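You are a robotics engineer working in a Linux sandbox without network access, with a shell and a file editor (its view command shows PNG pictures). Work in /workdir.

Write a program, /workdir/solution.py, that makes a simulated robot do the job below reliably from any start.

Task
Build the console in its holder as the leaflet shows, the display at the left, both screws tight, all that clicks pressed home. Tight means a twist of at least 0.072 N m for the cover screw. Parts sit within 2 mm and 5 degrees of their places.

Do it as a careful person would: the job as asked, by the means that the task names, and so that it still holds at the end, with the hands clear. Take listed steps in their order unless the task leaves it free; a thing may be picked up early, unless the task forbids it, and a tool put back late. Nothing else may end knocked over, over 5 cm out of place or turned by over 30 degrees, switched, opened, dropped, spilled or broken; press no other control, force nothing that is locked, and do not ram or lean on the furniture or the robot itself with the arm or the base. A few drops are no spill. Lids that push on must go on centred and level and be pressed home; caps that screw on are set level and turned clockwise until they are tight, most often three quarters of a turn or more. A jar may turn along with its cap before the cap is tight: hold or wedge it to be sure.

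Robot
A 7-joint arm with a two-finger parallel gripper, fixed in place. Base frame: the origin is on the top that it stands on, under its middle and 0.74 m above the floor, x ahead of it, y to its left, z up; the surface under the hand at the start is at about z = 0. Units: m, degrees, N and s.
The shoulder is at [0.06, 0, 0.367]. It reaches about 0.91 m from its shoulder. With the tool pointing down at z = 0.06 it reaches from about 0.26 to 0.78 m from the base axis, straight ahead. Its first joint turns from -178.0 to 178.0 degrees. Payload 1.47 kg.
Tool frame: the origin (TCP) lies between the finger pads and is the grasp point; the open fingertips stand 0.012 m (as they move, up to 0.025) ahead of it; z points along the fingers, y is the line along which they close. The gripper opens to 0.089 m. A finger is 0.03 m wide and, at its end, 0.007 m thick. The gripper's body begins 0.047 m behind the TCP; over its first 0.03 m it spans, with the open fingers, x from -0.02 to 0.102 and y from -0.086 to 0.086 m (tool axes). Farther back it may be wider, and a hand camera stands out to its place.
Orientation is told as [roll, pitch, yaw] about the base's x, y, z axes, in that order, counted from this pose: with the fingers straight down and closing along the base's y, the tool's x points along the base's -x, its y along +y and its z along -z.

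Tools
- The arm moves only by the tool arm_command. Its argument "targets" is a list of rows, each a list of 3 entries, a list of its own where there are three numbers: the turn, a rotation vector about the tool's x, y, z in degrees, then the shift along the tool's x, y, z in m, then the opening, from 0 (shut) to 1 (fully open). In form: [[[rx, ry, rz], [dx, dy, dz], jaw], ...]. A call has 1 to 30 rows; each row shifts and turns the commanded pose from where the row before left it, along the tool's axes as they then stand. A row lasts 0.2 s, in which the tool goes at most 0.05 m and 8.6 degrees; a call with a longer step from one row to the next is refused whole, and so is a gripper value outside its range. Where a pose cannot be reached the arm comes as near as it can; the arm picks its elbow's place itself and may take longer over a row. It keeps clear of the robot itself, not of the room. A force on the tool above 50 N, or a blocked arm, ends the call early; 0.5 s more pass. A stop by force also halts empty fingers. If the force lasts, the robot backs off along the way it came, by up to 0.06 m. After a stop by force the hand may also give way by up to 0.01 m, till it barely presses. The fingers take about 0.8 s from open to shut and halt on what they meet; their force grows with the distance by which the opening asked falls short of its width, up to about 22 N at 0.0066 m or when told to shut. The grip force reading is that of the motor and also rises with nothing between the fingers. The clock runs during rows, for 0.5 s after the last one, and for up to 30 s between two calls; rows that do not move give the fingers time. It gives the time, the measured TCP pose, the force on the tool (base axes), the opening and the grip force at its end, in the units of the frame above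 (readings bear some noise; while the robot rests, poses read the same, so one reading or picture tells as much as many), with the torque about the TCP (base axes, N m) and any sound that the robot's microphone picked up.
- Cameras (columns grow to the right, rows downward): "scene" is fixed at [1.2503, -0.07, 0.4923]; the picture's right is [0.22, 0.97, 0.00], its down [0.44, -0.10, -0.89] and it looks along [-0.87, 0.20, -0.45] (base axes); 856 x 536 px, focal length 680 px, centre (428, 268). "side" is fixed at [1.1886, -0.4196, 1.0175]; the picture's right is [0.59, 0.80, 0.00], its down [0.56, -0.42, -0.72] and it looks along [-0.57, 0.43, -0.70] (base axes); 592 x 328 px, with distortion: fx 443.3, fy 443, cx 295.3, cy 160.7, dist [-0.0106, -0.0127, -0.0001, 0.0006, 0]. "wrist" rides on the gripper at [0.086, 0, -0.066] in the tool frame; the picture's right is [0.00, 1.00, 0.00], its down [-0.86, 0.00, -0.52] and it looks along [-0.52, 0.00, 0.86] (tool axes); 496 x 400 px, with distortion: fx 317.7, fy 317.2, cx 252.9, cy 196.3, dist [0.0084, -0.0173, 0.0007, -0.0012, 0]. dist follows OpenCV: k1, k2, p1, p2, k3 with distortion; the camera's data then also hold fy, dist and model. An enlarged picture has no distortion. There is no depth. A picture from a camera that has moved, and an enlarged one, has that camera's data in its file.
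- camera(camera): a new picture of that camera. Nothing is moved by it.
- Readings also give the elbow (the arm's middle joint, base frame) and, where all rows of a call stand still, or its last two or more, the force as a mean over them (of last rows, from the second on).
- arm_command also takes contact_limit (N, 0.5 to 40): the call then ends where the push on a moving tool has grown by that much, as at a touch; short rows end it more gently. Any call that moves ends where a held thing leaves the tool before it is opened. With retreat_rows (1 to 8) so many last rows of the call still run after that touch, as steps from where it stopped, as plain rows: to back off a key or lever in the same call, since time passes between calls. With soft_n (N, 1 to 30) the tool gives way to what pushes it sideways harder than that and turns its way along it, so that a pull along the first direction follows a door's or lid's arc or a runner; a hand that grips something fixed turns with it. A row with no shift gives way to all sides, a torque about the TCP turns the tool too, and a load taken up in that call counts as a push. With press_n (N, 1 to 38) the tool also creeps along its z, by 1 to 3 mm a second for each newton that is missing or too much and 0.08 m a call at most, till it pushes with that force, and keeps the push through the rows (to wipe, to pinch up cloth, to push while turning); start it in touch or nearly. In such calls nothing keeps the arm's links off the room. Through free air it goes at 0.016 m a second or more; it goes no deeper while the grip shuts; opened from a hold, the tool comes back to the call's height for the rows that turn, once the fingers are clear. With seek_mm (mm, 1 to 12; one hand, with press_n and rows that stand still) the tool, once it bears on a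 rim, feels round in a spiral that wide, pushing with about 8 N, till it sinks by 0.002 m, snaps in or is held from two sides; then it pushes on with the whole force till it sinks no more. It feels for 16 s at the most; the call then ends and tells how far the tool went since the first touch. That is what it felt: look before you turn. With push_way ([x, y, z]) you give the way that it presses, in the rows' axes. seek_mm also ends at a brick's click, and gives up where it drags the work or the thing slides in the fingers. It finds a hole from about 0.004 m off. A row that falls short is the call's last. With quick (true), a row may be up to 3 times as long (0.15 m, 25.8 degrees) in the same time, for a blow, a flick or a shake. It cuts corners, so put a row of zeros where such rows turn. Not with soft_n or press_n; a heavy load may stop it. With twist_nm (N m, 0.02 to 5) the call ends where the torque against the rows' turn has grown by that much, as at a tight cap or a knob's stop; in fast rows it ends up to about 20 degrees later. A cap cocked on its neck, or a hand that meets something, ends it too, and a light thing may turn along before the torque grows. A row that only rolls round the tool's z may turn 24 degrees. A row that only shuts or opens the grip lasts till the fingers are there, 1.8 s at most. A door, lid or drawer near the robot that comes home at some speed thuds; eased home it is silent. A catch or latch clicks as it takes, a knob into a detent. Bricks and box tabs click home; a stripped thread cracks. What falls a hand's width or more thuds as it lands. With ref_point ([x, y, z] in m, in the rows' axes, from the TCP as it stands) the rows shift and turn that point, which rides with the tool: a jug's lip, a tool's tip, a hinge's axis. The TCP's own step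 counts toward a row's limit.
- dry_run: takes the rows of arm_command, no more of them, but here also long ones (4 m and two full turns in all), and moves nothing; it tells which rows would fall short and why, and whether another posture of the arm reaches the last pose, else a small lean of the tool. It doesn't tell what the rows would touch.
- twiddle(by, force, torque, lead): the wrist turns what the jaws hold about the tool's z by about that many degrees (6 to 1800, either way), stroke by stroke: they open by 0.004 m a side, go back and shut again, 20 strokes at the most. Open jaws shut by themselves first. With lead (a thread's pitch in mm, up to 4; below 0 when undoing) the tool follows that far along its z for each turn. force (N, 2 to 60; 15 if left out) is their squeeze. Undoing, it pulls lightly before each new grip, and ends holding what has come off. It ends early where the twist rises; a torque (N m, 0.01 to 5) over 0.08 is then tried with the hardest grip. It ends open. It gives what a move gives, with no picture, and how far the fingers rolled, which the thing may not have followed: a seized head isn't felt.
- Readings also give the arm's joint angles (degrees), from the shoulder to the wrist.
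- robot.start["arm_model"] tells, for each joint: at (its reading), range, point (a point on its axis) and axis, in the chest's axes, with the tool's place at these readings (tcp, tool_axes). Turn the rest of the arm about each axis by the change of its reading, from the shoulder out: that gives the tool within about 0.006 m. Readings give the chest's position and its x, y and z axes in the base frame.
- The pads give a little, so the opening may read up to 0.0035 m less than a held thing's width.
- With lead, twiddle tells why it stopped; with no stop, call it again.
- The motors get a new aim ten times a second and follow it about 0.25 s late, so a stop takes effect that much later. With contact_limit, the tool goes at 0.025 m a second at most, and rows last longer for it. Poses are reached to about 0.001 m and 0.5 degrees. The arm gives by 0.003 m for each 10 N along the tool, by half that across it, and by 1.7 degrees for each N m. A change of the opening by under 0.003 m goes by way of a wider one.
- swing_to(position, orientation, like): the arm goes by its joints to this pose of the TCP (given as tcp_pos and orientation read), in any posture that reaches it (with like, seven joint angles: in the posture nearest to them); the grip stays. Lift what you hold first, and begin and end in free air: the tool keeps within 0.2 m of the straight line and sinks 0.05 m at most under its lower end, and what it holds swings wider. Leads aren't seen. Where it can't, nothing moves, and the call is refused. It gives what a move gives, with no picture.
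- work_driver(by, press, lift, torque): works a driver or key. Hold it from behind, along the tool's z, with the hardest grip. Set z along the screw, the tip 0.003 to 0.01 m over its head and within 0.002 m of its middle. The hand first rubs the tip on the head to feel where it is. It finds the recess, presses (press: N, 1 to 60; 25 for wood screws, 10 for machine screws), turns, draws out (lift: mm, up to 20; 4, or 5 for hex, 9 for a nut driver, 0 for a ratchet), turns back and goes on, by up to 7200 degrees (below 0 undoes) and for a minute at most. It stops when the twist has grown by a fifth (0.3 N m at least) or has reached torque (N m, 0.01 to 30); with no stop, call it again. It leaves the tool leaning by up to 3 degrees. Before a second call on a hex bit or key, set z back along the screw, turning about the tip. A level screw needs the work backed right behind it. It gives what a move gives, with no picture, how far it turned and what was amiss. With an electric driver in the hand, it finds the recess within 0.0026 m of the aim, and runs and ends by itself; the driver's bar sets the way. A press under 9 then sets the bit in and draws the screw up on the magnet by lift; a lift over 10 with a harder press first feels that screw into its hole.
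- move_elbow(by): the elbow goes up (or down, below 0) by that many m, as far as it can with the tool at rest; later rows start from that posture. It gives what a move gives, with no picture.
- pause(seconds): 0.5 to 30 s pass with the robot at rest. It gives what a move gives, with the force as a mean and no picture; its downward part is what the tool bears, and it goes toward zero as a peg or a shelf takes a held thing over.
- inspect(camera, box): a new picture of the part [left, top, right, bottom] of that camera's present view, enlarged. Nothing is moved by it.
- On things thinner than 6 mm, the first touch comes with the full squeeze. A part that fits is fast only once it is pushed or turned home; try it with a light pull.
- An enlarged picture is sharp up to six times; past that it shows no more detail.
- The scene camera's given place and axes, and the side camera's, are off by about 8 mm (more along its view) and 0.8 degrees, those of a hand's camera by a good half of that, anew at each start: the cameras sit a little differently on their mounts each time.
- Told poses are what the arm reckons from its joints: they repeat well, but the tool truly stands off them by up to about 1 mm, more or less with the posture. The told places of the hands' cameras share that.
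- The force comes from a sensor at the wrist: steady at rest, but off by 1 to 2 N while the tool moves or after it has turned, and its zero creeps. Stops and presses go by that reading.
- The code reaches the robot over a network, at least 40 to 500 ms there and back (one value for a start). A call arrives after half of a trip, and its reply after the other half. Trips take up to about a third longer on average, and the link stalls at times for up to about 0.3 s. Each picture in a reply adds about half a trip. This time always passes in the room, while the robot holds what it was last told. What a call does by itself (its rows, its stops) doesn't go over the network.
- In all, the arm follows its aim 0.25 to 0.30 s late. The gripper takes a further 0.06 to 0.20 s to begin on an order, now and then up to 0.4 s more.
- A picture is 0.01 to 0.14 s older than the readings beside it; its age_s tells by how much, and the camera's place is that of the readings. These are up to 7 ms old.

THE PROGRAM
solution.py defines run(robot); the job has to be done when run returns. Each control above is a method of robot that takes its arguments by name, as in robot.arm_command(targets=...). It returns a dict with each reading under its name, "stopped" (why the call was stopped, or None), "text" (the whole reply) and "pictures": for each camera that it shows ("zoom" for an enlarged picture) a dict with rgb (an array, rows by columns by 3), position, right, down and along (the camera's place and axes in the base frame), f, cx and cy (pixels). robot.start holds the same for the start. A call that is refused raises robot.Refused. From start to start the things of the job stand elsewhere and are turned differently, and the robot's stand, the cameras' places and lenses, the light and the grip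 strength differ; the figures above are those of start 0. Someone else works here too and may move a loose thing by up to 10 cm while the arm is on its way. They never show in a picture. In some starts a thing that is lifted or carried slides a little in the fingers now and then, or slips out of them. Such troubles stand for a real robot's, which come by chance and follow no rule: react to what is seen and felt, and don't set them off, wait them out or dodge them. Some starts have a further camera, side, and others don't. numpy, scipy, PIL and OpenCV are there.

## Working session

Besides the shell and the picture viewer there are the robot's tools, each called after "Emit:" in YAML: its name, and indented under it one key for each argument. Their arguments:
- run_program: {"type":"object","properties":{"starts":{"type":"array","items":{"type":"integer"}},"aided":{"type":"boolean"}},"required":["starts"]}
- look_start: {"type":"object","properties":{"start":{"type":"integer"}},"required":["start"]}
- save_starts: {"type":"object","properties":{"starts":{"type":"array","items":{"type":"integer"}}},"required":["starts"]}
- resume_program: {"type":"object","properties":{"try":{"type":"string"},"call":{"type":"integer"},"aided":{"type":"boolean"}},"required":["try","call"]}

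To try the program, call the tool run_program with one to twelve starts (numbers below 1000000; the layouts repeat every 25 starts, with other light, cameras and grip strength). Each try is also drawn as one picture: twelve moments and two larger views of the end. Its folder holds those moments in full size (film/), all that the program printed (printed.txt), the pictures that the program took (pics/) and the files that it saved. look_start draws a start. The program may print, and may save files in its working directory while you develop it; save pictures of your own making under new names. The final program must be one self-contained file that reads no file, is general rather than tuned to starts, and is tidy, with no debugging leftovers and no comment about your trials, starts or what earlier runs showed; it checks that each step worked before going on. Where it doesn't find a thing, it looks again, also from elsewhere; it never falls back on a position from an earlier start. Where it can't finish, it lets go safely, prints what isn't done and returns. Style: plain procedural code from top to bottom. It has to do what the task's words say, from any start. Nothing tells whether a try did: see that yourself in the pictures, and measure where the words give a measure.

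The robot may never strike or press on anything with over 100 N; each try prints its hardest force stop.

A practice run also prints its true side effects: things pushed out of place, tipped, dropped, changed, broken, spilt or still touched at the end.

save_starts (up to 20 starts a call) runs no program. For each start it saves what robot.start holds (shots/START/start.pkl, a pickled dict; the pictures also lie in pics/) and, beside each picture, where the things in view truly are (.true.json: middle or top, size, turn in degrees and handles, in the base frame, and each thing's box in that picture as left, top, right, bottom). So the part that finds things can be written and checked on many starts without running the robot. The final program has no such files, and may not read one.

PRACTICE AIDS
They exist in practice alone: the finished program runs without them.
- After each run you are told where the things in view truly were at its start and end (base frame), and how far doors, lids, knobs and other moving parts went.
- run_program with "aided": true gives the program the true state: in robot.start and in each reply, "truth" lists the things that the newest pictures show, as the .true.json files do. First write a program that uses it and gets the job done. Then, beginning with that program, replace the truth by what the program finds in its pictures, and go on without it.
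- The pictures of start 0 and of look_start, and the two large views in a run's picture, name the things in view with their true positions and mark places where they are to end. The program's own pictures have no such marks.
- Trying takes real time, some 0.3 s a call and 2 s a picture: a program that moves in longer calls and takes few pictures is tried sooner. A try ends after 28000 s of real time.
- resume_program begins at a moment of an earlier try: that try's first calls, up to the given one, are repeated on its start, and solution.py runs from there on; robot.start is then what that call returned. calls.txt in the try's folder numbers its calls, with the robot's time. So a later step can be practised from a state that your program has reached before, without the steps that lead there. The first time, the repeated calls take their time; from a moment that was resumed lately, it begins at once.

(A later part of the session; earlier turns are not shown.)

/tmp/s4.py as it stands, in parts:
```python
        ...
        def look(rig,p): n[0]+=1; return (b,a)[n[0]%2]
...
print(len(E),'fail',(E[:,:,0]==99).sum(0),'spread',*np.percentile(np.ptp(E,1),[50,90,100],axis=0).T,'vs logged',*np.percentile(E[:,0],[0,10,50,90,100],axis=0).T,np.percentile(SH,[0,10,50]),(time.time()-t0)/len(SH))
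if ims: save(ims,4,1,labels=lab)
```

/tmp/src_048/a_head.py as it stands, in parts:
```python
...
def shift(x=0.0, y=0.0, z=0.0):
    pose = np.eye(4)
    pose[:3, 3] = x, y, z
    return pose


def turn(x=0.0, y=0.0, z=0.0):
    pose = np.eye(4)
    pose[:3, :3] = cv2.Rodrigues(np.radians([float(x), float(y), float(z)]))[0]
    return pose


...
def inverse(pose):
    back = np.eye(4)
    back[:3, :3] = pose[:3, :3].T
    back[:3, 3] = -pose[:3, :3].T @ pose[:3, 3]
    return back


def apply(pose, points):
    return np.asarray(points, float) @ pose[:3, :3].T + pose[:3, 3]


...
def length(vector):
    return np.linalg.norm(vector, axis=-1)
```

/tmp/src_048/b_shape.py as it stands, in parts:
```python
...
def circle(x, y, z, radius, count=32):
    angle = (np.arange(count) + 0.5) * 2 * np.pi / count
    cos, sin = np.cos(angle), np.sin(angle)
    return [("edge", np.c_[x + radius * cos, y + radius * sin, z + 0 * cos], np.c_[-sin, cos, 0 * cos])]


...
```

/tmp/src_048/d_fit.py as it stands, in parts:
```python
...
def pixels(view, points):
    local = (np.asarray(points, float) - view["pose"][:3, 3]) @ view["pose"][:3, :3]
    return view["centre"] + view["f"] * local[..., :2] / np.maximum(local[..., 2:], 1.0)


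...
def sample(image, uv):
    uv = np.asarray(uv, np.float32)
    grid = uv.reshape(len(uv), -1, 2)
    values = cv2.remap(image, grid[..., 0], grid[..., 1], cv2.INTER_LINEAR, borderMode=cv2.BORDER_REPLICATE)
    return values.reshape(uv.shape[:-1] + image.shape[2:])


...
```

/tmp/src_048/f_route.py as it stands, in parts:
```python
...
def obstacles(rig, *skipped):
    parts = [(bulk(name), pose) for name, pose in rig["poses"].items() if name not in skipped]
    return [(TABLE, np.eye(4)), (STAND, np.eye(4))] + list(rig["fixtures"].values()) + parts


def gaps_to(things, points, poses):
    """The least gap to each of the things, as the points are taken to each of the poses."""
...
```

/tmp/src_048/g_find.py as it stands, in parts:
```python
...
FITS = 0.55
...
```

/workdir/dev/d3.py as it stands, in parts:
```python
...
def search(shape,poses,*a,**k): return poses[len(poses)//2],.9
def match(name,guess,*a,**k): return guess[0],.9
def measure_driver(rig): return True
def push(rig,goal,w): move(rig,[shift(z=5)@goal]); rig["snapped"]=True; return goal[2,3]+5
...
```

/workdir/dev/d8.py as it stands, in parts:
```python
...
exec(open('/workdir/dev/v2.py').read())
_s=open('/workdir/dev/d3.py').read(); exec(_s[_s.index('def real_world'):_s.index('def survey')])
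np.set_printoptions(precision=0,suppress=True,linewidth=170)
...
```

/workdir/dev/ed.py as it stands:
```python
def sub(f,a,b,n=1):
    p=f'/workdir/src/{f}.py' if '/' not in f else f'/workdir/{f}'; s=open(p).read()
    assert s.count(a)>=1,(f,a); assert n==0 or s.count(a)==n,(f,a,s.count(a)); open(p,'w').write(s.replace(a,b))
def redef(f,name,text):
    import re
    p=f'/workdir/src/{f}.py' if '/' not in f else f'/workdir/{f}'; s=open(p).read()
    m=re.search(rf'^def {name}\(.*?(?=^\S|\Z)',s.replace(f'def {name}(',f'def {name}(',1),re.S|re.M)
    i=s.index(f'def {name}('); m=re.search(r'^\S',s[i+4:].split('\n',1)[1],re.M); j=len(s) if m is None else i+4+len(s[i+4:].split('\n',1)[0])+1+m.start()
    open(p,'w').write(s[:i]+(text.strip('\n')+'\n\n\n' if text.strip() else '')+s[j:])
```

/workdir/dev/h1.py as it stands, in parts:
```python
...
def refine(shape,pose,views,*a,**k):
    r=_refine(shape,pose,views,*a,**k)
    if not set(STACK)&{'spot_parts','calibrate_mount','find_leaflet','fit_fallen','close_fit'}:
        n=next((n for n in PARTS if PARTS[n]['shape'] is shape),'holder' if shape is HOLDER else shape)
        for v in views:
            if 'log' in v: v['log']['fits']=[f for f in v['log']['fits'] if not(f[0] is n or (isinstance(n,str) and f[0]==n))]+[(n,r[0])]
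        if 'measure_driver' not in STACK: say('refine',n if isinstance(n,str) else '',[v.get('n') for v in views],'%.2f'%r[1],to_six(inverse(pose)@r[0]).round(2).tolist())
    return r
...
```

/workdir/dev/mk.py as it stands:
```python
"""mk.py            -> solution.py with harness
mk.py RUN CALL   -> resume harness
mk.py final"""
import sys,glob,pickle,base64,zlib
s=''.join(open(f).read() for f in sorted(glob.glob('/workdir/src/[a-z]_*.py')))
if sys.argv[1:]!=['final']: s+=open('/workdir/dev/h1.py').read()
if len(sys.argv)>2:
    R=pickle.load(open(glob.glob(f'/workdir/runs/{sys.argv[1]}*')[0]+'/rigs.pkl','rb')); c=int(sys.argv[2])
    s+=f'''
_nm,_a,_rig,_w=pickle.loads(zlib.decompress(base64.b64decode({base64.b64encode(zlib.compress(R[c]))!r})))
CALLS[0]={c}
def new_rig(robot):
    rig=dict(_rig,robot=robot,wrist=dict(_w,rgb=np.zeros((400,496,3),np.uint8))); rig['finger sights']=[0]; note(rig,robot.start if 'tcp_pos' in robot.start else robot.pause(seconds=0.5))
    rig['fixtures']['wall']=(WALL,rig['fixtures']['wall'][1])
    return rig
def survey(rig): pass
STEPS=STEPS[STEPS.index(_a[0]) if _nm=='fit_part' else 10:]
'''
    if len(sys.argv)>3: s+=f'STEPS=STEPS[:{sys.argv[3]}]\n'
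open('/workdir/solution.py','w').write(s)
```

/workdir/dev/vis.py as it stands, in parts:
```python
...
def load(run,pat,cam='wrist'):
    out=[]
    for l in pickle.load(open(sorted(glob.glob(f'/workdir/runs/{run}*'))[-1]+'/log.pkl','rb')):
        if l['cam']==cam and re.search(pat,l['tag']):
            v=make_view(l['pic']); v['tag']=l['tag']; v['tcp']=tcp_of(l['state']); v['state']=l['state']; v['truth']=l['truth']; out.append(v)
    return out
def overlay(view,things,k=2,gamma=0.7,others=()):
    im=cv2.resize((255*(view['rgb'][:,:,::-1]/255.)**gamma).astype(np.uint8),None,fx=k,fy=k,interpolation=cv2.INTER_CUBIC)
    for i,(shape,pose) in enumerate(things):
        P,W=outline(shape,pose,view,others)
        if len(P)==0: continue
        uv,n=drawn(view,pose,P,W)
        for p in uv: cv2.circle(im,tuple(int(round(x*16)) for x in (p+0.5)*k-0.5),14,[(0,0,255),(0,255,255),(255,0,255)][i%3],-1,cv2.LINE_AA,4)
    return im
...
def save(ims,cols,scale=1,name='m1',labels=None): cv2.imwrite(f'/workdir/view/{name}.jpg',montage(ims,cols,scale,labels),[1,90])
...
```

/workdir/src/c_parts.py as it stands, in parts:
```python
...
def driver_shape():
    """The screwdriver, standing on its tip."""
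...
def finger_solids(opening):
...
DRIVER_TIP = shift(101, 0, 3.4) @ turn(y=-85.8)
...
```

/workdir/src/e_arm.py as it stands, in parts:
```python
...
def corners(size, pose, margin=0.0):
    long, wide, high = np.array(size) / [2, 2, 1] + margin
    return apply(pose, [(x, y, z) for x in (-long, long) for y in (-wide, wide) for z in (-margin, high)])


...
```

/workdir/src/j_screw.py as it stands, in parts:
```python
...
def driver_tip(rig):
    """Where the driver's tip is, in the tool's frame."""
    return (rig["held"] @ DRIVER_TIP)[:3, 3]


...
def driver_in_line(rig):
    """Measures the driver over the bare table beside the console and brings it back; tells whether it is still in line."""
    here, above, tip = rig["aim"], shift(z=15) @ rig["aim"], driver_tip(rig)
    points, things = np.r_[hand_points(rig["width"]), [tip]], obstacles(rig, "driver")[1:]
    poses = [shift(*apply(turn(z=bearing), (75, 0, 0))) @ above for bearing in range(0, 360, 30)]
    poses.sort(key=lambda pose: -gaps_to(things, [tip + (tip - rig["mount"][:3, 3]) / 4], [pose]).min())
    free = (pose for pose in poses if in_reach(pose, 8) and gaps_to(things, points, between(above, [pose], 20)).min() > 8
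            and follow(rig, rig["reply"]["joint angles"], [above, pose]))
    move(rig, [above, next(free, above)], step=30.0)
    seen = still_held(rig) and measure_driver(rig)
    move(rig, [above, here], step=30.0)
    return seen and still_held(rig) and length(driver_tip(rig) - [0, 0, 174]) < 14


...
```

```bash
cd /workdir && export OMP_NUM_THREADS=1 OPENBLAS_NUM_THREADS=1; cat > /tmp/md.py <<'EOF'
def aim_at_bit(pose, view):
    """Swivels the driver about its handle till its bit lies on a dark patch, with light at both sides and on the shaft."""
    middles = (-1.7, 12), (1.7, 12), (-4.6, 12), (4.6, 12), (-1.2, 18), (1.2, 18)
    patches = [(2.6, y + dy, z + dz) for y, z in middles for dy in (-0.7, 0, 0.7) for dz in (-1.5, 0, 1.5)]
    offsets = np.mgrid[-28:28:0.35, -4:4:0.35, 0:1].reshape(3, -1).T
    spots = pixels(view, apply(pose, offsets[:, None] + patches))
    tones = np.log(sample(view["light"], spots).reshape(len(offsets), len(middles), -1).mean(2) + 10)
    x, y, _ = np.degrees(offsets[np.argmax(tones[:, 2:].min(1) + tones[:, 2:].mean(1) - tones[:, :2].sum(1))] / 145)
    return pose @ shift(z=160) @ turn(y, -x) @ shift(z=-160)


def measure_driver(rig, *a):
    """Measures how the driver sits in the hand, with the table behind its tip; tells whether it was seen well."""
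    shape, expected, fits = driver_shape(), rig["tool"] @ rig["held"] @ DRIVER_TIP, []
    views = [look(rig, corners((45, 33, 206), expected, 8)), look(rig, corners((50, 20, 40), expected, 10))]
    for slide in range(-10, 11, 2):
        pose = expected @ shift(z=slide)
        for span in (10, 3):
            pose = search(shape, [aim_at_bit(pose, views[1])], views[:1], (span, 2, 0), pose)[0]
        for reach in (2, 0.8):
            pose, share = refine(shape, aim_at_bit(pose, views[1]), views, (2, 1, 2, 1, 2, 0.01), pose @ shift(z=165), reach)
        fits.append((pose, share))
    pose, share = max(fits, key=lambda fit: fit[1])
    SH.append(share)
    if share > 0.6:
        rig["held"] = inverse(rig["tool"]) @ pose @ inverse(DRIVER_TIP)
    return share > 0.6
SH=[]
EOF
python /tmp/s4.py 0 /tmp/md.py > /tmp/o0 & python /tmp/s4.py 1 /tmp/md.py; wait; cat /tmp/o0
```

```text
041_start101 line_u [ 15.7  -2.3 175. ] [ 0.4  0.4 -0.2 -0.8] [-1.5 -1.5  0.3  2.2] [0.8299999833106995, 0.8299999833106995, 0.8100000023841858, 0.8199999928474426]
041_start103 tip_dr [ -0.4  -0.5 175.1] [-0.2  0.5 -0.2 -0.1] [ 0.3 -1.2  0.4  0.3] [0.800000011920929, 0.7900000214576721, 0.800000011920929, 0.800000011920929]
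041_start118 line_u [ 17.8  -1.8 174.4] [-0.   3.2  0.2  0. ] [ 0.  -9.7 -0.8 -0.3] [0.8199999928474426, 0.8299999833106995, 0.8299999833106995, 0.8199999928474426]
041_start118 tip_dr [ -3.6  -0.9 167.7] [3.3 0.  0.  0. ] [-6.3 -0.1 -0.  -0. ] [0.8399999737739563, 0.8299999833106995, 0.8299999833106995, 0.8199999928474426]
041_start124 line_u [ 13.1  -1.  174.9] [ 2.4 -0.2 -0.2 -0.9] [-6.4  1.1  0.8  3.4] [0.8299999833106995, 0.8199999928474426, 0.8199999928474426, 0.8199999928474426]
044_start100 tip_dr [ -0.4  -0.6 174.7] [-1.1 -0.4 -0.6 -1.1] [3.1 1.4 1.8 3.2] [0.8100000023841858, 0.8100000023841858, 0.800000011920929, 0.8100000023841858]
044_start105 line_u [ 12.1  -2.  175.9] [ 4.4 -0.   0.2  0.1] [-11.8  -0.6  -1.   -1.1] [0.8700000047683716, 0.8700000047683716, 0.8600000143051147, 0.8600000143051147]
044_start105 tip_dr [ -1.1  -0.7 174.1] [ 0.4  1.6 -0.1 -0.1] [-0.9 -2.7  0.4  0.4] [0.8500000238418579, 0.8399999737739563, 0.8500000238418579, 0.8500000238418579]
044_start107 line_u [ 16.   -1.9 173.9] [-0.4  4.  -0.4 -0.4] [ 0.7 -8.6  0.7  0.8] [0.8199999928474426, 0.8299999833106995, 0.8399999737739563, 0.8299999833106995]
044_start108 line_u [ 18.1  -0.7 173.7] [-0.  -0.3  0.3 -0.2] [ 0.2  1.7 -1.   1.3] [0.8100000023841858, 0.8100000023841858, 0.8199999928474426, 0.8399999737739563]
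048_start116 line_u [ -1.1   0.  174. ] [-2.5  0.  -1.5 -1.8] [7.2 0.  4.5 5.2] [0.8399999737739563, 0.8199999928474426, 0.8399999737739563, 0.8500000238418579]
048_start119 line_u [ 16.8  -1.7 175.7] [0.9 0.9 0.2 0.9] [-3.8 -3.7 -1.6 -3.7] [0.8199999928474426, 0.8299999833106995, 0.8100000023841858, 0.8199999928474426]
048_start119 tip_dr [ -3.5  -0.3 166. ] [ 0.5 -0.3 -0.4 -0.7] [-0.9  0.7  1.   1.9] [0.8299999833106995, 0.8399999737739563, 0.8399999737739563, 0.8399999737739563]
048_start121 tip_dr [ -1.1  -0.7 174.1] [ 0.  -0.6 -0.   0. ] [-0.   2.3  0.  -0.1] [0.8399999737739563, 0.8299999833106995, 0.8399999737739563, 0.8399999737739563]
45 fail [0 0 0 0] spread [0.13 2.97 4.37] [0.01 0.09 0.28] [ 0.42  6.8  11.17] vs logged [-3.46 -0.34 -0.    0.69  4.37] [-0.16 -0.05  0.01  0.06  0.16] [-11.8   -3.87   0.04   0.74   7.16] [0.78 0.82 0.84] 1.300158879492018
041_start101 line_u [  1.6  -0.8 174.1] [ 3.7  3.7 -0.4 -0.4] [-6.3 -6.   1.   1.1] [0.8399999737739563, 0.8399999737739563, 0.8399999737739563, 0.8399999737739563]
041_start110 line_u [ -3.2  -0.1 177.7] [0.2 0.7 1.7 1. ] [-0.6 -2.7 -3.  -3.3] [0.7900000214576721, 0.8700000047683716, 0.8299999833106995, 0.8500000238418579]
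041_start115 line_u [ -3.1  -0.1 175.1] [-1.7 -0.3 -0.3  0.5] [ 4.7  0.9  1.  -1.3] [0.8100000023841858, 0.800000011920929, 0.8100000023841858, 0.8100000023841858]
044_start107 line_u [ -1.9  -2.7 173.7] [ 4.   1.2  3.6 -0.5] [-6.1 -0.8 -5.6  1.1] [0.8799999952316284, 0.8600000143051147, 0.8700000047683716, 0.8199999928474426]
044_start122 line_u [ 17.6  -0.8 174.4] [0.3 0.3 0.  0.6] [-1.  -1.1 -0.  -1.9] [0.8399999737739563, 0.8399999737739563, 0.8399999737739563, 0.8500000238418579]
044_start122 tip_dr [ -3.6  -0.3 164.1] [0.1 0.7 0.7 0.6] [-0.3 -2.  -1.9 -1.6] [0.8399999737739563, 0.8600000143051147, 0.8600000143051147, 0.8600000143051147]
048_start111 tip_dr [ -1.7  -0.1 163.5] [3.7 3.8 0.  0. ] [-6.7 -6.9 -0.   0. ] [0.8700000047683716, 0.8700000047683716, 0.8399999737739563, 0.8399999737739563]
048_start121 line_u [ -2.5  -1.2 177.7] [1.7 0.8 0.4 0.4] [-5.  -3.1 -1.  -1.9] [0.8199999928474426, 0.8500000238418579, 0.8100000023841858, 0.8700000047683716]
45 fail [0 0 0 0] spread [0.01 1.41 4.49] [0.   0.03 0.26] [0.04 3.47 7.34] vs logged [-3.2  -0.07 -0.    0.4   3.99] [-0.08 -0.05 -0.02  0.03  0.21] [-6.7  -2.58  0.    0.24  4.7 ] [0.79 0.82 0.85] 1.3300976872444152
```

View /workdir/view/m1.jpg

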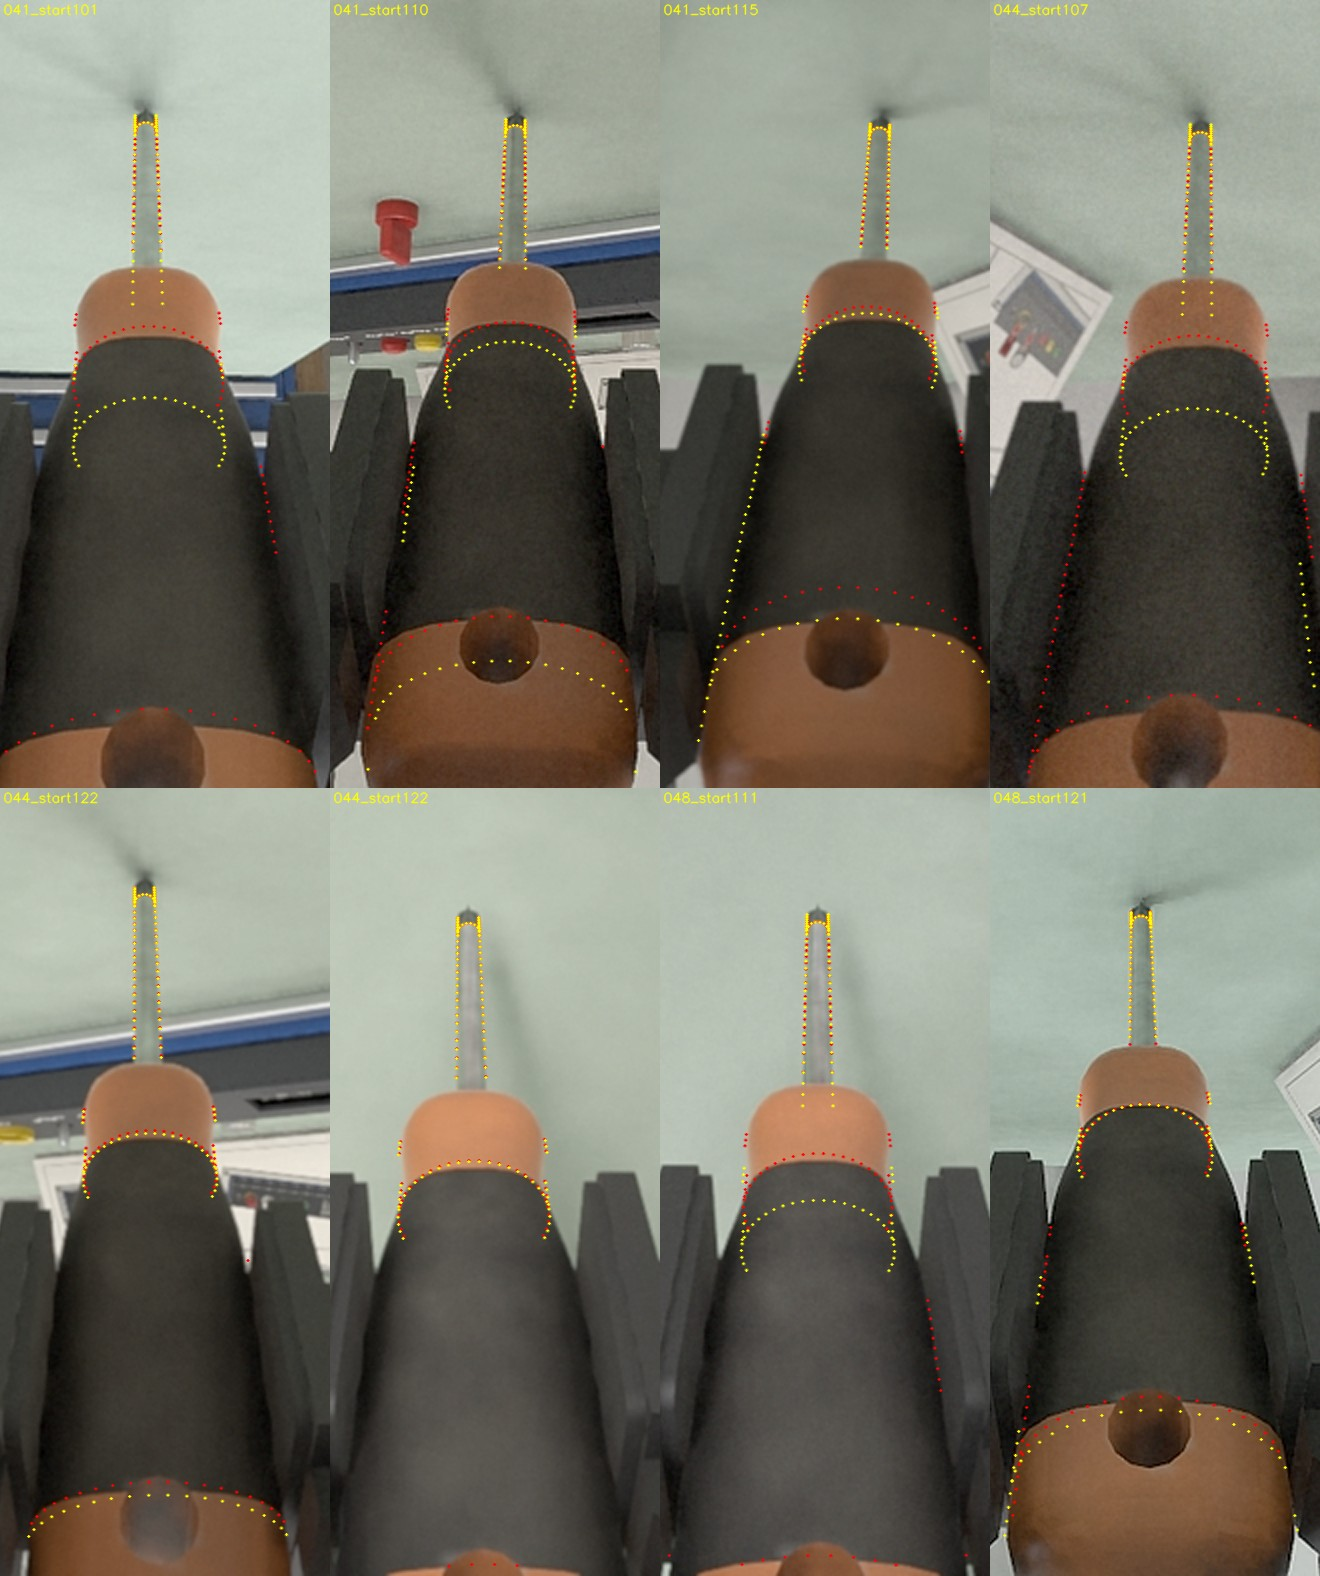

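```bash
cd /workdir && export OMP_NUM_THREADS=1 OPENBLAS_NUM_THREADS=1; cat > /tmp/md.py <<'EOF'
def tones_at(view, pose, offsets, middles):
    """For each offset of the driver, the colours of small patches round these points on it."""
    patches = [(x, y + dy, z + dz) for x, y, z in middles for dy in (-0.5, 0.5) for dz in np.linspace(-1.3, 1.3, 5)]
    colours = sample(view["light"], pixels(view, apply(pose, offsets[:, None] + patches)))
    return np.log(colours.reshape(len(offsets), len(middles), -1, 3).mean(2) + 10)


def aim_at_bit(pose, view):
    """Swivels the driver about its handle till its bit lies on a dark patch, with light at both sides and on the shaft."""
    offsets = np.mgrid[-28:28:0.25, -4:4:0.25, 0:1].reshape(3, -1).T
    middles = [(2.6, side * y, z) for y, z in ((1.7, BZ), (4.6, 12), (1.2, SZ)) for side in (-1, 1)]
    tones = tones_at(view, pose, offsets, middles).mean(2)
    x, y, _ = np.degrees(offsets[np.argmax(tones[:, 2:].min(1) + tones[:, 2:].mean(1) - tones[:, :2].sum(1))] / 145)
    return pose @ shift(z=160) @ turn(y, -x) @ shift(z=-160)


def aim_at_grip(pose, view):
    """Shifts the driver till both ends of its black grip lie where the handle's colour begins."""
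    offsets = np.mgrid[-12:12:0.2, 0:1, -14:14:0.2].reshape(3, -1).T
    middles = [(x, side * y, z + dz) for x, y, z in RINGS for side in (-1, 1) for dz in (-1.6, 1.6)]
    merit = tones_at(view, pose, offsets, middles) @ [1, 0, -1] @ [1, -1, 1, -1, -1, 1, -1, 1]
    return pose @ shift(*offsets[np.argmax(merit - 0.005 * length(offsets))])

RINGS=[[11.4, 3, 127.9], [13.9, 7.5, 189.5]]; BZ=13;SZ=18
def measure_driver(rig, *a):
    """Measures how the driver sits in the hand, with the table behind its tip; tells whether it was seen well."""
    pose = rig["tool"] @ rig["held"] @ DRIVER_TIP
    views = [look(rig, None), look(rig, corners((50, 20, 40), pose, 10))]
    for _ in range(3):
        pose = aim_at_grip(aim_at_bit(pose, views[1]), views[0])
    pose = aim_at_bit(pose, views[1])
    RAW.append((inverse(rig['tool'])@pose)[:3,3])
    pose, share = refine(driver_shape(), pose, views, (0.01, 1, 0.01, 1, 0.2, 0.01), pose @ shift(z=160), 1.0)
    SH.append(share); RAW[-1]-=(inverse(rig['tool'])@pose)[:3,3]
    if share > 0.6:
        rig["held"] = inverse(rig["tool"]) @ pose @ inverse(DRIVER_TIP)
    return share > 0.6
SH=[]; RAW=[]
EOF
sed -i 's/^if ims: save/print("raw",*np.percentile(RAW,[0,10,50,90,100],axis=0).T); T=np.array([d[3] for d in D[int(AA[0])::2]]); print([np.median(E[(T[:,0]>a)\&(T[:,0]<b),0],0) for a,b in((50,99),(8,30),(-20,8))])\nif ims: save/' /tmp/s4.py
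python /tmp/s4.py 0 /tmp/md.py > /tmp/o0 & python /tmp/s4.py 1 /tmp/md.py; wait; cat /tmp/o0
```

```text
45 fail [0 0 0 0] spread [0.12 0.31 0.5 ] [0.02 0.04 0.16] [0.5  1.08 1.7 ] vs logged [-4.13 -1.43 -0.72  0.25  1.64] [-0.18 -0.11 -0.04  0.03  0.1 ] [-3.58  0.56  3.33  4.97  6.51] [0.62 0.66 0.75] 0.5348365333345201
raw [-0.61 -0.22  0.18  0.34  0.46] [-0.85 -0.61 -0.46  0.5   0.84] [-0.17 -0.05 -0.01  0.04  0.34]
[array([ 0.24, -0.05,  0.73]), array([-0.46, -0.05,  2.49]), array([-1.08, -0.01,  4.06])]
044_start107 tip_dr [ 71.6  -0.3 156.3] [-0.1 -0.1  0.4 99. ] [-9.7 -9.8  4.7 99. ] [0.6499999761581421, 0.6299999952316284, 0.6499999761581421, 0.5400000214576721]
45 fail [0 0 0 1] spread [ 0.14  0.4  99.1 ] [ 0.01  0.05 99.13] [  0.49   1.42 108.84] vs logged [-3.88 -1.33 -0.53  0.26  0.38] [-0.16 -0.12 -0.05  0.04  0.25] [-9.68  0.5   2.69  4.66  5.49] [0.54 0.68 0.73] 0.532540410094791
raw [-0.69 -0.44  0.11  0.33  0.43] [-0.86 -0.61 -0.42  0.34  0.66] [-0.24 -0.07 -0.01  0.23  0.39]
[array([ 0.23, -0.07,  0.53]), array([-0.39, -0.04,  2.69]), array([-1.05, -0.05,  4.05])]
```

```bash
cd /workdir && export OMP_NUM_THREADS=1 OPENBLAS_NUM_THREADS=1; cat > /tmp/s5.py <<'EOF'
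import sys; AA=sys.argv[1:]; sys.argv=['x']
exec(open('/workdir/dev/v2.py').read())
np.set_printoptions(precision=2,suppress=True,linewidth=200)
exec(open('/tmp/md.py').read())
if AA: exec(AA[0])
D=[d for d in pickle.load(open('/tmp/drv.pkl','rb')) if not d[1][0]['tag'].startswith('tighten')]
Z=[]; ims=[]; lab=[]; RZ=[]
for run,(a,b),pose,tip in D:
    for v in(a,b): v.update(light=v['rgb'].astype(np.float32),hiders=[(finger_solids(v['width']),v['tool'])])
    H=inverse(a['tool'])@pose
    piv=(H@shift(z=165))[:3,3]; zax=(piv-tip)/length(piv-tip); x=H[:3,0]-zax*(zax@H[:3,0]); x/=length(x); H=np.eye(4); H[:3]=np.c_[x,np.cross(zax,x),zax,tip]
    rig=dict(tool=a['tool'],held=H@inverse(DRIVER_TIP)); n=[0]
    def look(rig,p): n[0]+=1; return (b,a)[n[0]%2]
    measure_driver(rig); t=driver_tip(rig); P=rig['tool']@rig['held']@DRIVER_TIP
    Z.append([tip[0],a['tag'].startswith('line'),apply(a['tool'],tip)[2],apply(a['tool'],t)[2],*(t-tip),SH[-1]])
    if (run in('044_start107','041_start103')) and len(ims)<8:
        im=overlay(a,[(driver_shape(),P)],2,.7)
        for x,y,z in RINGS:
            for s in(-1,1): cv2.circle(im,tuple(np.int32(2*pixels(a,apply(P,(x,s*y,z)))+1).tolist()),3,(255,255,0),-1)
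        ims+=[im[:,330:660]]; lab+=[run]
Z=np.array(Z)
for a,b,l in((50,99,0),(8,30,1),(-20,8,1),(-20,8,0)): k=(Z[:,0]>a)&(Z[:,0]<b)&(Z[:,1]==l); print(a,b,l,k.sum(),*np.percentile(Z[k,2:],[15,50,85],axis=0).T)
save(ims,4,.8,labels=lab)
EOF
python /tmp/s5.py
```

```text
50 99 0 23 [24.33 24.62 25.24] [23.75 24.   24.52] [0.18 0.23 0.27] [-0.11 -0.06  0.04] [0.5  0.55 0.76] [0.67 0.7  0.75]
8 30 1 22 [-1.49 -1.04 -0.48] [-2.86 -2.56 -2.21] [-0.76 -0.43 -0.3 ] [-0.15 -0.05  0.03] [1.43 2.6  3.34] [0.68 0.74 0.77]
-20 8 1 23 [-0.82 -0.28  0.07] [-2.97 -2.69 -2.4 ] [-1.63 -1.09 -0.87] [-0.09 -0.05  0.  ] [3.11 4.07 5.42] [0.7  0.73 0.76]
-20 8 0 21 [24.53 25.01 25.69] [21.12 22.14 22.87] [-1.25 -1.08 -0.68] [-0.05 -0.01  0.02] [2.83 3.84 4.45] [0.74 0.77 0.81]
```

View /workdir/view/m1.jpg

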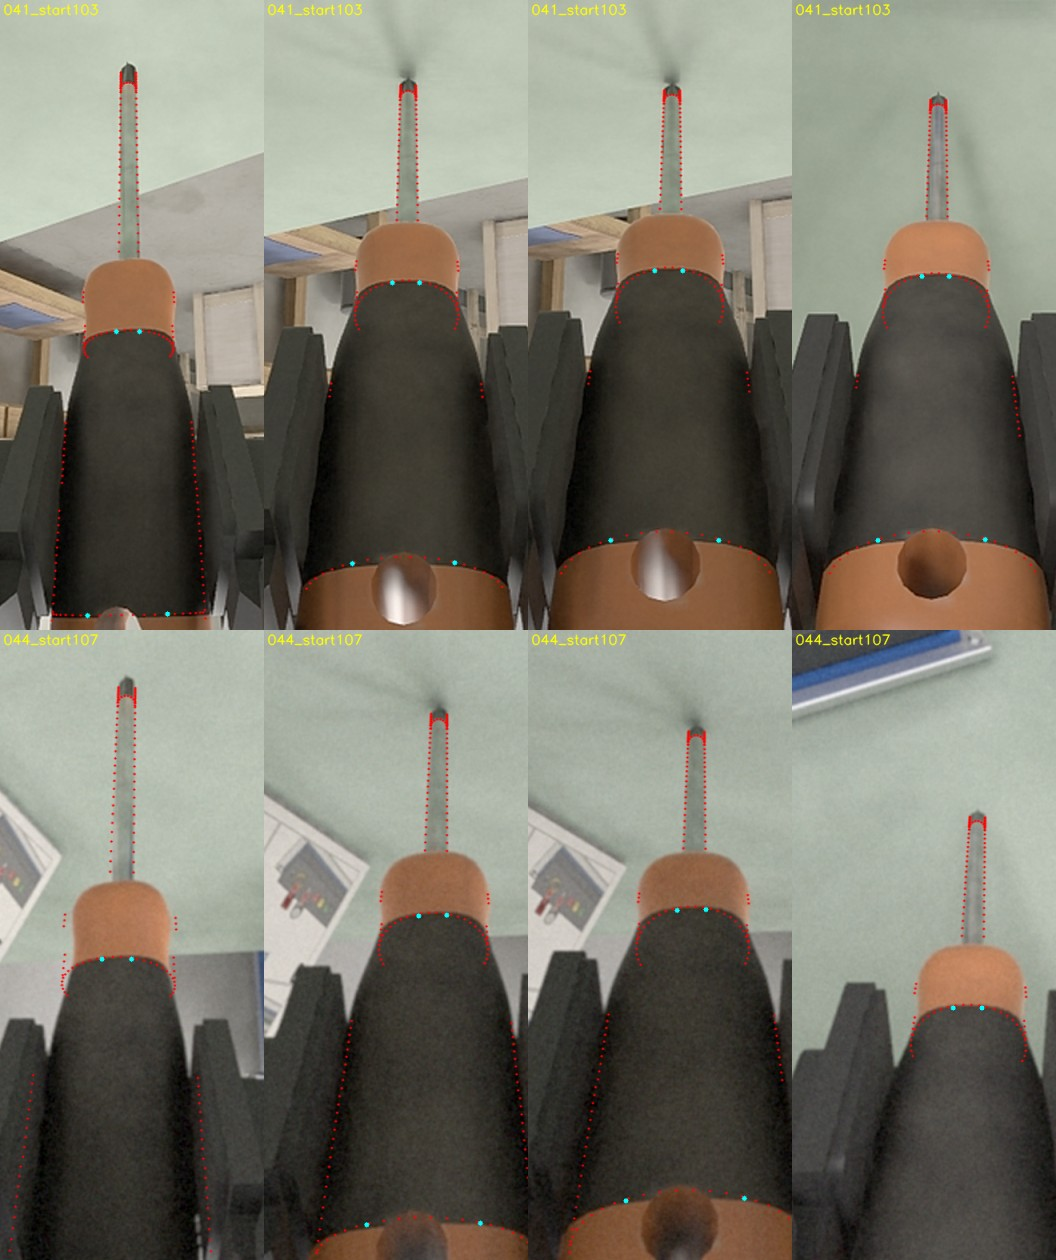

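```bash
cd /workdir && export OMP_NUM_THREADS=1 OPENBLAS_NUM_THREADS=1; python - <<'EOF'
s=open('/tmp/md.py').read()
a=s.index('    middles = [(x, side * y, z + dz)'); b=s.index('RINGS=')
s=s[:a]+'''    middles = [(x, side * y, z + way * dz) for x, y, z, way in RINGS for side in (-1, 1) for dz in (1.6, -1.6)]
    redness = tones_at(view, pose, offsets, middles) @ [1, 0, -1]
    contrast = (redness[:, ::2] - np.abs(redness[:, 1::2])).reshape(-1, 2, 2).mean(2)
    return pose @ shift(*offsets[np.argmax(contrast.clip(0.25).sum(1) - 0.002 * length(offsets * [3, 1, 1]))])

'''+s[b:].replace('[[11.4, 3, 127.9], [13.9, 7.5, 189.5]]','[[10.6, 3, 127.9,-1], [13.9, 7.5, 189.5,1]]')
open('/tmp/md.py','w').write(s)
EOF
python /tmp/s5.py > /tmp/o0 & python /tmp/s5.py 'RINGS[0][0]=10.2;RINGS[0][2]=127.5'; wait; cat /tmp/o0
```

```text
Traceback (most recent call last):
  File "/tmp/s5.py", line 18, in <module>
    for x,y,z in RINGS:
        ^^^^^
ValueError: too many values to unpack (expected 3)
Traceback (most recent call last):
  File "/tmp/s5.py", line 18, in <module>
    for x,y,z in RINGS:
        ^^^^^
ValueError: too many values to unpack (expected 3)
```

```bash
cd /workdir && export OMP_NUM_THREADS=1 OPENBLAS_NUM_THREADS=1; sed -i 's/for x,y,z in RINGS/for x,y,z,_ in RINGS/' /tmp/s5.py; python /tmp/s5.py > /tmp/o0 & python /tmp/s5.py 'RINGS[0][0]=12.0;RINGS[0][2]=127.9'; wait; cat /tmp/o0
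```

```text
50 99 0 23 [24.33 24.62 25.24] [23.66 23.99 24.57] [0.26 0.3  0.34] [-0.13 -0.09 -0.01] [0.45 0.68 0.76] [0.66 0.69 0.74]
8 30 1 22 [-1.49 -1.04 -0.48] [-3.43 -3.18 -2.74] [-0.91 -0.58 -0.3 ] [-0.13 -0.06 -0.  ] [2.04 3.5  4.33] [0.64 0.72 0.73]
-20 8 1 23 [-0.82 -0.28  0.07] [-3.78 -3.37 -3.  ] [-2.05 -1.56 -1.02] [-0.12 -0.09 -0.  ] [4.31 5.27 6.8 ] [0.63 0.67 0.74]
-20 8 0 21 [24.53 25.01 25.69] [20.06 21.09 22.2 ] [-1.63 -1.38 -0.98] [-0.07 -0.02  0.01] [4.18 5.25 6.07] [0.71 0.74 0.78]
50 99 0 23 [24.33 24.62 25.24] [23.85 24.12 24.71] [0.08 0.13 0.17] [-0.07 -0.02  0.02] [0.37 0.58 0.65] [0.72 0.74 0.8 ]
8 30 1 22 [-1.49 -1.04 -0.48] [-1.99 -1.76 -1.57] [-0.6  -0.23 -0.09] [-0.09 -0.02  0.04] [0.24 1.45 2.09] [0.71 0.75 0.8 ]
-20 8 1 23 [-0.82 -0.28  0.07] [-1.93 -1.65 -1.34] [-1.09 -0.67 -0.34] [-0.08 -0.03  0.02] [1.34 2.42 3.37] [0.72 0.75 0.78]
-20 8 0 21 [24.53 25.01 25.69] [22.68 23.33 24.04] [-0.78 -0.59 -0.35] [-0.04 -0.01  0.02] [1.41 2.02 2.84] [0.75 0.77 0.78]
```

```bash
cd /workdir && export OMP_NUM_THREADS=1 OPENBLAS_NUM_THREADS=1; sed -i 's/\[\[10.6, 3, 127.9,-1\], \[13.9, 7.5, 189.5,1\]\]/[[12.9, 3, 127.4,-1], [13.9, 7.5, 189.0,1]]/' /tmp/md.py; python /tmp/s5.py > /tmp/o0 & python /tmp/s4.py 1 /tmp/md.py; wait; cat /tmp/o0
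```

```text
041_start118 line_u [ 17.8  -1.8 174.4] [-0.5 99.  -0.5 -0.6] [ 4.3 99.   4.2  4.3] [0.6100000143051147, 0.5799999833106995, 0.6000000238418579, 0.6100000143051147]
044_start104 line_u [ 16.8  -1.7 174.1] [99.  99.  99.  -0.9] [99.  99.  99.   5.1] [0.5899999737739563, 0.5799999833106995, 0.6000000238418579, 0.6100000143051147]
044_start107 tip_dr [ -9.7  -0.4 160.8] [ 0.  -0.5  0.3  1. ] [ 1.4  2.8  0.8 -1.3] [0.8299999833106995, 0.8199999928474426, 0.8199999928474426, 0.8299999833106995]
044_start120 line_u [ -1.5  -0.  175.4] [-2.3 99.  -2.3 -2.5] [ 8.9 99.   8.7  9.3] [0.6399999856948853, 0.5899999737739563, 0.6399999856948853, 0.6200000047683716]
45 fail [2 4 2 1] spread [  0.13   0.42 101.45] [ 0.02  0.06 99.15] [ 0.53  1.38 94.76] vs logged [-4.52 -2.33 -1.06  0.49 99.  ] [-0.22 -0.15 -0.05  0.04 99.  ] [-0.07  0.32  5.55  9.07 99.  ] [0.58 0.62 0.68] 0.52852889696757
raw [-0.54 -0.14  0.16  0.34  0.49] [-0.87 -0.64 -0.46  0.5   0.94] [-0.2  -0.06 -0.02  0.02  0.31]
[array([ 0.48, -0.08,  0.15]), array([-0.57, -0.06,  4.31]), array([-1.79, -0.03,  7.04])]
50 99 0 23 [24.33 24.62 25.24] [23.93 24.32 24.77] [0.44 0.48 0.54] [-0.13 -0.08 -0.02] [-0.13  0.1   0.33] [0.68 0.74 0.78]
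8 30 1 22 [-1.49 -1.04 -0.48] [-4.22 -3.79 -3.25] [-0.98 -0.65 -0.22] [-0.15 -0.05  0.01] [1.64 4.35 5.36] [0.62 0.7  0.73]
-20 8 1 23 [-0.82 -0.28  0.07] [-4.95 -4.34 -3.75] [-2.4  -1.84 -1.26] [-0.15 -0.09  0.01] [5.56 6.9  8.47] [0.62 0.66 0.69]
-20 8 0 21 [24.53 25.01 25.69] [18.78 19.88 21.7 ] [-2.05 -1.73 -1.27] [-0.11 -0.04  0.02] [5.21 6.66 8.03] [0.65 0.68 0.72]
```

```bash
cd /workdir && export OMP_NUM_THREADS=1 OPENBLAS_NUM_THREADS=1; python /tmp/s5.py 'RINGS=[[9.6, 3, 127.2,-1], [13.9, 7.5, 189.0,1]]' > /tmp/o0 & python /tmp/s5.py 'RINGS=[[10.4, 3, 127.4,-1], [15.2, 7.5, 189.0,1]]' > /tmp/o1; wait; echo A; cat /tmp/o0; echo B; cat /tmp/o1
```

```text
A
50 99 0 23 [24.33 24.62 25.24] [24.31 24.63 24.99] [0.07 0.11 0.16] [-0.04 -0.01  0.02] [-0.21 -0.06  0.13] [0.77 0.82 0.84]
8 30 1 22 [-1.49 -1.04 -0.48] [-1.04 -0.76 -0.53] [-0.2   0.13  0.34] [-0.06 -0.01  0.04] [-1.46 -0.24  0.57] [0.79 0.81 0.83]
-20 8 1 23 [-0.82 -0.28  0.07] [-0.52 -0.32 -0.14] [-0.25  0.15  0.29] [-0.04  0.01  0.04] [-0.77 -0.23  0.77] [0.78 0.8  0.83]
-20 8 0 21 [24.53 25.01 25.69] [24.56 25.11 25.85] [-0.06  0.19  0.39] [-0.04  0.01  0.05] [-1.01 -0.21  0.4 ] [0.78 0.8  0.82]
B
50 99 0 23 [24.33 24.62 25.24] [24.25 24.51 25.06] [0.11 0.17 0.23] [-0.06 -0.02  0.02] [-0.11 -0.09  0.12] [0.75 0.78 0.81]
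8 30 1 22 [-1.49 -1.04 -0.48] [-0.93 -0.66 -0.37] [-0.07  0.21  0.45] [-0.03 -0.    0.05] [-1.66 -0.48  0.16] [0.75 0.79 0.81]
-20 8 1 23 [-0.82 -0.28  0.07] [-0.34 -0.16  0.05] [-0.08  0.41  0.53] [-0.04  0.01  0.06] [-1.18 -0.83  0.57] [0.76 0.79 0.81]
-20 8 0 21 [24.53 25.01 25.69] [24.87 25.48 26.36] [0.1  0.39 0.53] [-0.04  0.02  0.08] [-1.23 -0.81 -0.  ] [0.77 0.78 0.82]
```

```bash
cd /workdir && export OMP_NUM_THREADS=1 OPENBLAS_NUM_THREADS=1; cat > /tmp/md.py <<'EOF'
def tones_at(view, pose, offsets, middles):
    """For each offset of the driver, the colours of small patches round these points on it."""
    patches = [(x, y + dy, z + dz) for x, y, z in middles for dy in (-0.5, 0.5) for dz in np.linspace(-1.3, 1.3, 5)]
    colours = sample(view["light"], pixels(view, apply(pose, offsets[:, None] + patches)))
    return np.log(colours.reshape(len(offsets), len(middles), -1, 3).mean(2) + 10)


def aim_at_bit(pose, view):
    """Swivels the driver about its handle till its bit lies on a dark patch, with light at both sides and on the shaft."""
    offsets = np.mgrid[-28:28:0.25, -4:4:0.25, 0:1].reshape(3, -1).T
    middles = [(2.6, side * y, z) for y, z in ((1.7, 13), (4.6, 12), (1.2, 18)) for side in (-1, 1)]
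    tones = tones_at(view, pose, offsets, middles).mean(2)
    x, y, _ = np.degrees(offsets[np.argmax(tones[:, 2:].min(1) + tones[:, 2:].mean(1) - tones[:, :2].sum(1))] / 145)
    return pose @ shift(z=160) @ turn(y, -x) @ shift(z=-160)


def aim_at_grip(pose, view):
    """Shifts the driver till both ends of its black grip lie where the handle's colour begins."""
    offsets = np.mgrid[-12:12:0.2, 0:1, -14:14:0.2].reshape(3, -1).T
    ends = (9.6, 3, 127.2, -1.6), (13.9, 7.5, 189, 1.6)
    middles = [(x, side * y, z + dz) for x, y, z, outward in ends for side in (-1, 1) for dz in (outward, -outward)]
    redness = tones_at(view, pose, offsets, middles) @ [1, 0, -1]
    contrast = (redness[:, ::2] - np.abs(redness[:, 1::2])).reshape(-1, 2, 2).mean(2)
    return pose @ shift(*offsets[np.argmax(contrast.clip(0.25).sum(1) - 0.002 * length(offsets * [3, 1, 1]))])


def measure_driver(rig):
    """Measures how the driver sits in the hand, with the table behind its tip; tells whether it was seen well."""
    pose = rig["tool"] @ rig["held"] @ DRIVER_TIP
    whole, close = look(rig), look(rig, corners((50, 20, 40), pose, 10))
    for _ in range(3):
        pose = aim_at_grip(aim_at_bit(pose, close), whole)
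    pose = aim_at_bit(pose, close)
    pose, share = refine(driver_shape(), pose, [whole, close], (0.01, 1, 0.01, 1, 0.2, 0.01), pose @ shift(z=160), 1.0)
    if share > FITS:
        rig["held"] = inverse(rig["tool"]) @ pose @ inverse(DRIVER_TIP)
    return share > FITS
EOF
cat > /tmp/e4.py <<'EOF'
exec(open('/workdir/dev/ed.py').read())
redef('j_screw','aim_at_bit','')
redef('j_screw','measure_driver',open('/tmp/md.py').read())
sub('j_screw','[0, 0, 174]) < 14','[0, 0, 174]) < 16')
EOF
python /tmp/e4.py; grep -n "^FITS" src/*.py; python dev/d3.py 0 1 2 3 4 5 6 7 8 9 10 11 12 > /tmp/o0 2>&1 & python dev/d3.py 13 14 15 16 17 18 19 20 21 22 23 24 > /tmp/o1 2>&1; wait; cat /tmp/o0 /tmp/o1 | cut -c1-150
```

```text
src/g_find.py:4:FITS = 0.55
0 732 0 ['The console is built.'] 
1 760 0 ['The console is built.'] 
2 695 0 ['The console is built.'] 
3 709 0 ['The console is built.'] 
4 735 0 ['The console is built.'] 
5 732 0 ['The console is built.'] 
6 708 0 ['The console is built.'] 
7 760 0 ['STOP fit_part/put_in/travel', 'The console is built.'] 
8 708 0 ['The console is built.'] 
9 711 0 ['STOP relocate/set_down/travel', 'The console is built.'] 
10 782 0 ['The console is built.'] 
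11 748 0 ['The console is built.'] 
12 693 0 ['The console is built.'] 
13 773 0 ['The console is built.'] 
14 729 0 ['The console is built.'] 
15 739 0 ['The console is built.'] 
16 755 0 ['STOP fit_part/put_in/travel', 'The console is built.'] 
17 759 0 ['The console is built.'] 
18 753 0 ['STOP fit_part/put_in/travel', 'The console is built.'] 
19 732 0 ['STOP relocate/set_down/travel', 'The console is built.'] 
20 731 0 ['The console is built.'] 
21 730 0 ['The console is built.'] 
22 728 0 ['The console is built.'] 
23 751 0 ['The console is built.'] 
24 726 0 ['STOP relocate/set_down/travel', 'The console is built.'] 
```

```bash
cd /workdir && export OMP_NUM_THREADS=1 OPENBLAS_NUM_THREADS=1; python - <<'EOF'
s=open('/workdir/dev/d3.py').read()
s=s.replace('def measure_driver(rig): return True','''def measure_driver(rig):
    t=driver_tip(rig)
    if 'driver_in_line' in STACK: OUT.append(round(float(gaps_to(obstacles(rig,'driver')[1:],[t+(t-rig['mount'][:3,3])/4],[rig['tool']]).min())))
    return True''')
open('/workdir/dev/d3.py','w').write(s)
EOF
python dev/d3.py 0 1 2 3 4 5 6 7 8 9 10 11 12 > /tmp/o0 2>&1 & python dev/d3.py 13 14 15 16 17 18 19 20 21 22 23 24 > /tmp/o1 2>&1; wait; cat /tmp/o0 /tmp/o1 | sed "s/'The console is built.'/ok/; s/'STOP[^']*'/S/" | tr '\n' ';'; python dev/mk.py
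```

```text
0 732 0 [43, 43, 43] [ok];1 760 0 [57, 57, 57] [ok];2 695 0 [34, 34, 34] [ok];3 709 0 [33, 33, 33] [ok];4 735 0 [61, 61, 61] [ok];5 732 0 [54, 54, 54] [ok];6 708 0 [33, 33, 33] [ok];7 760 0 [S, 39, 39] [ok];8 708 0 [52, 52, 52] [ok];9 711 0 [S, 33, 33] [ok];10 782 0 [54, 54, 54] [ok];11 748 0 [56, 56, 56] [ok];12 693 0 [36, 36, 36] [ok];13 773 0 [54, 54, 54] [ok];14 729 0 [59, 59, 59] [ok];15 739 0 [56, 56, 56] [ok];16 755 0 [S, 58, 58] [ok];17 759 0 [55, 55, 55] [ok];18 753 0 [S, 57, 57] [ok];19 732 0 [S, 37, 37] [ok];20 731 0 [56, 56, 56] [ok];21 730 0 [52, 52, 52] [ok];22 728 0 [55, 55, 55] [ok];23 751 0 [54, 54, 54] [ok];24 726 0 [S, 33, 33] [ok];
```

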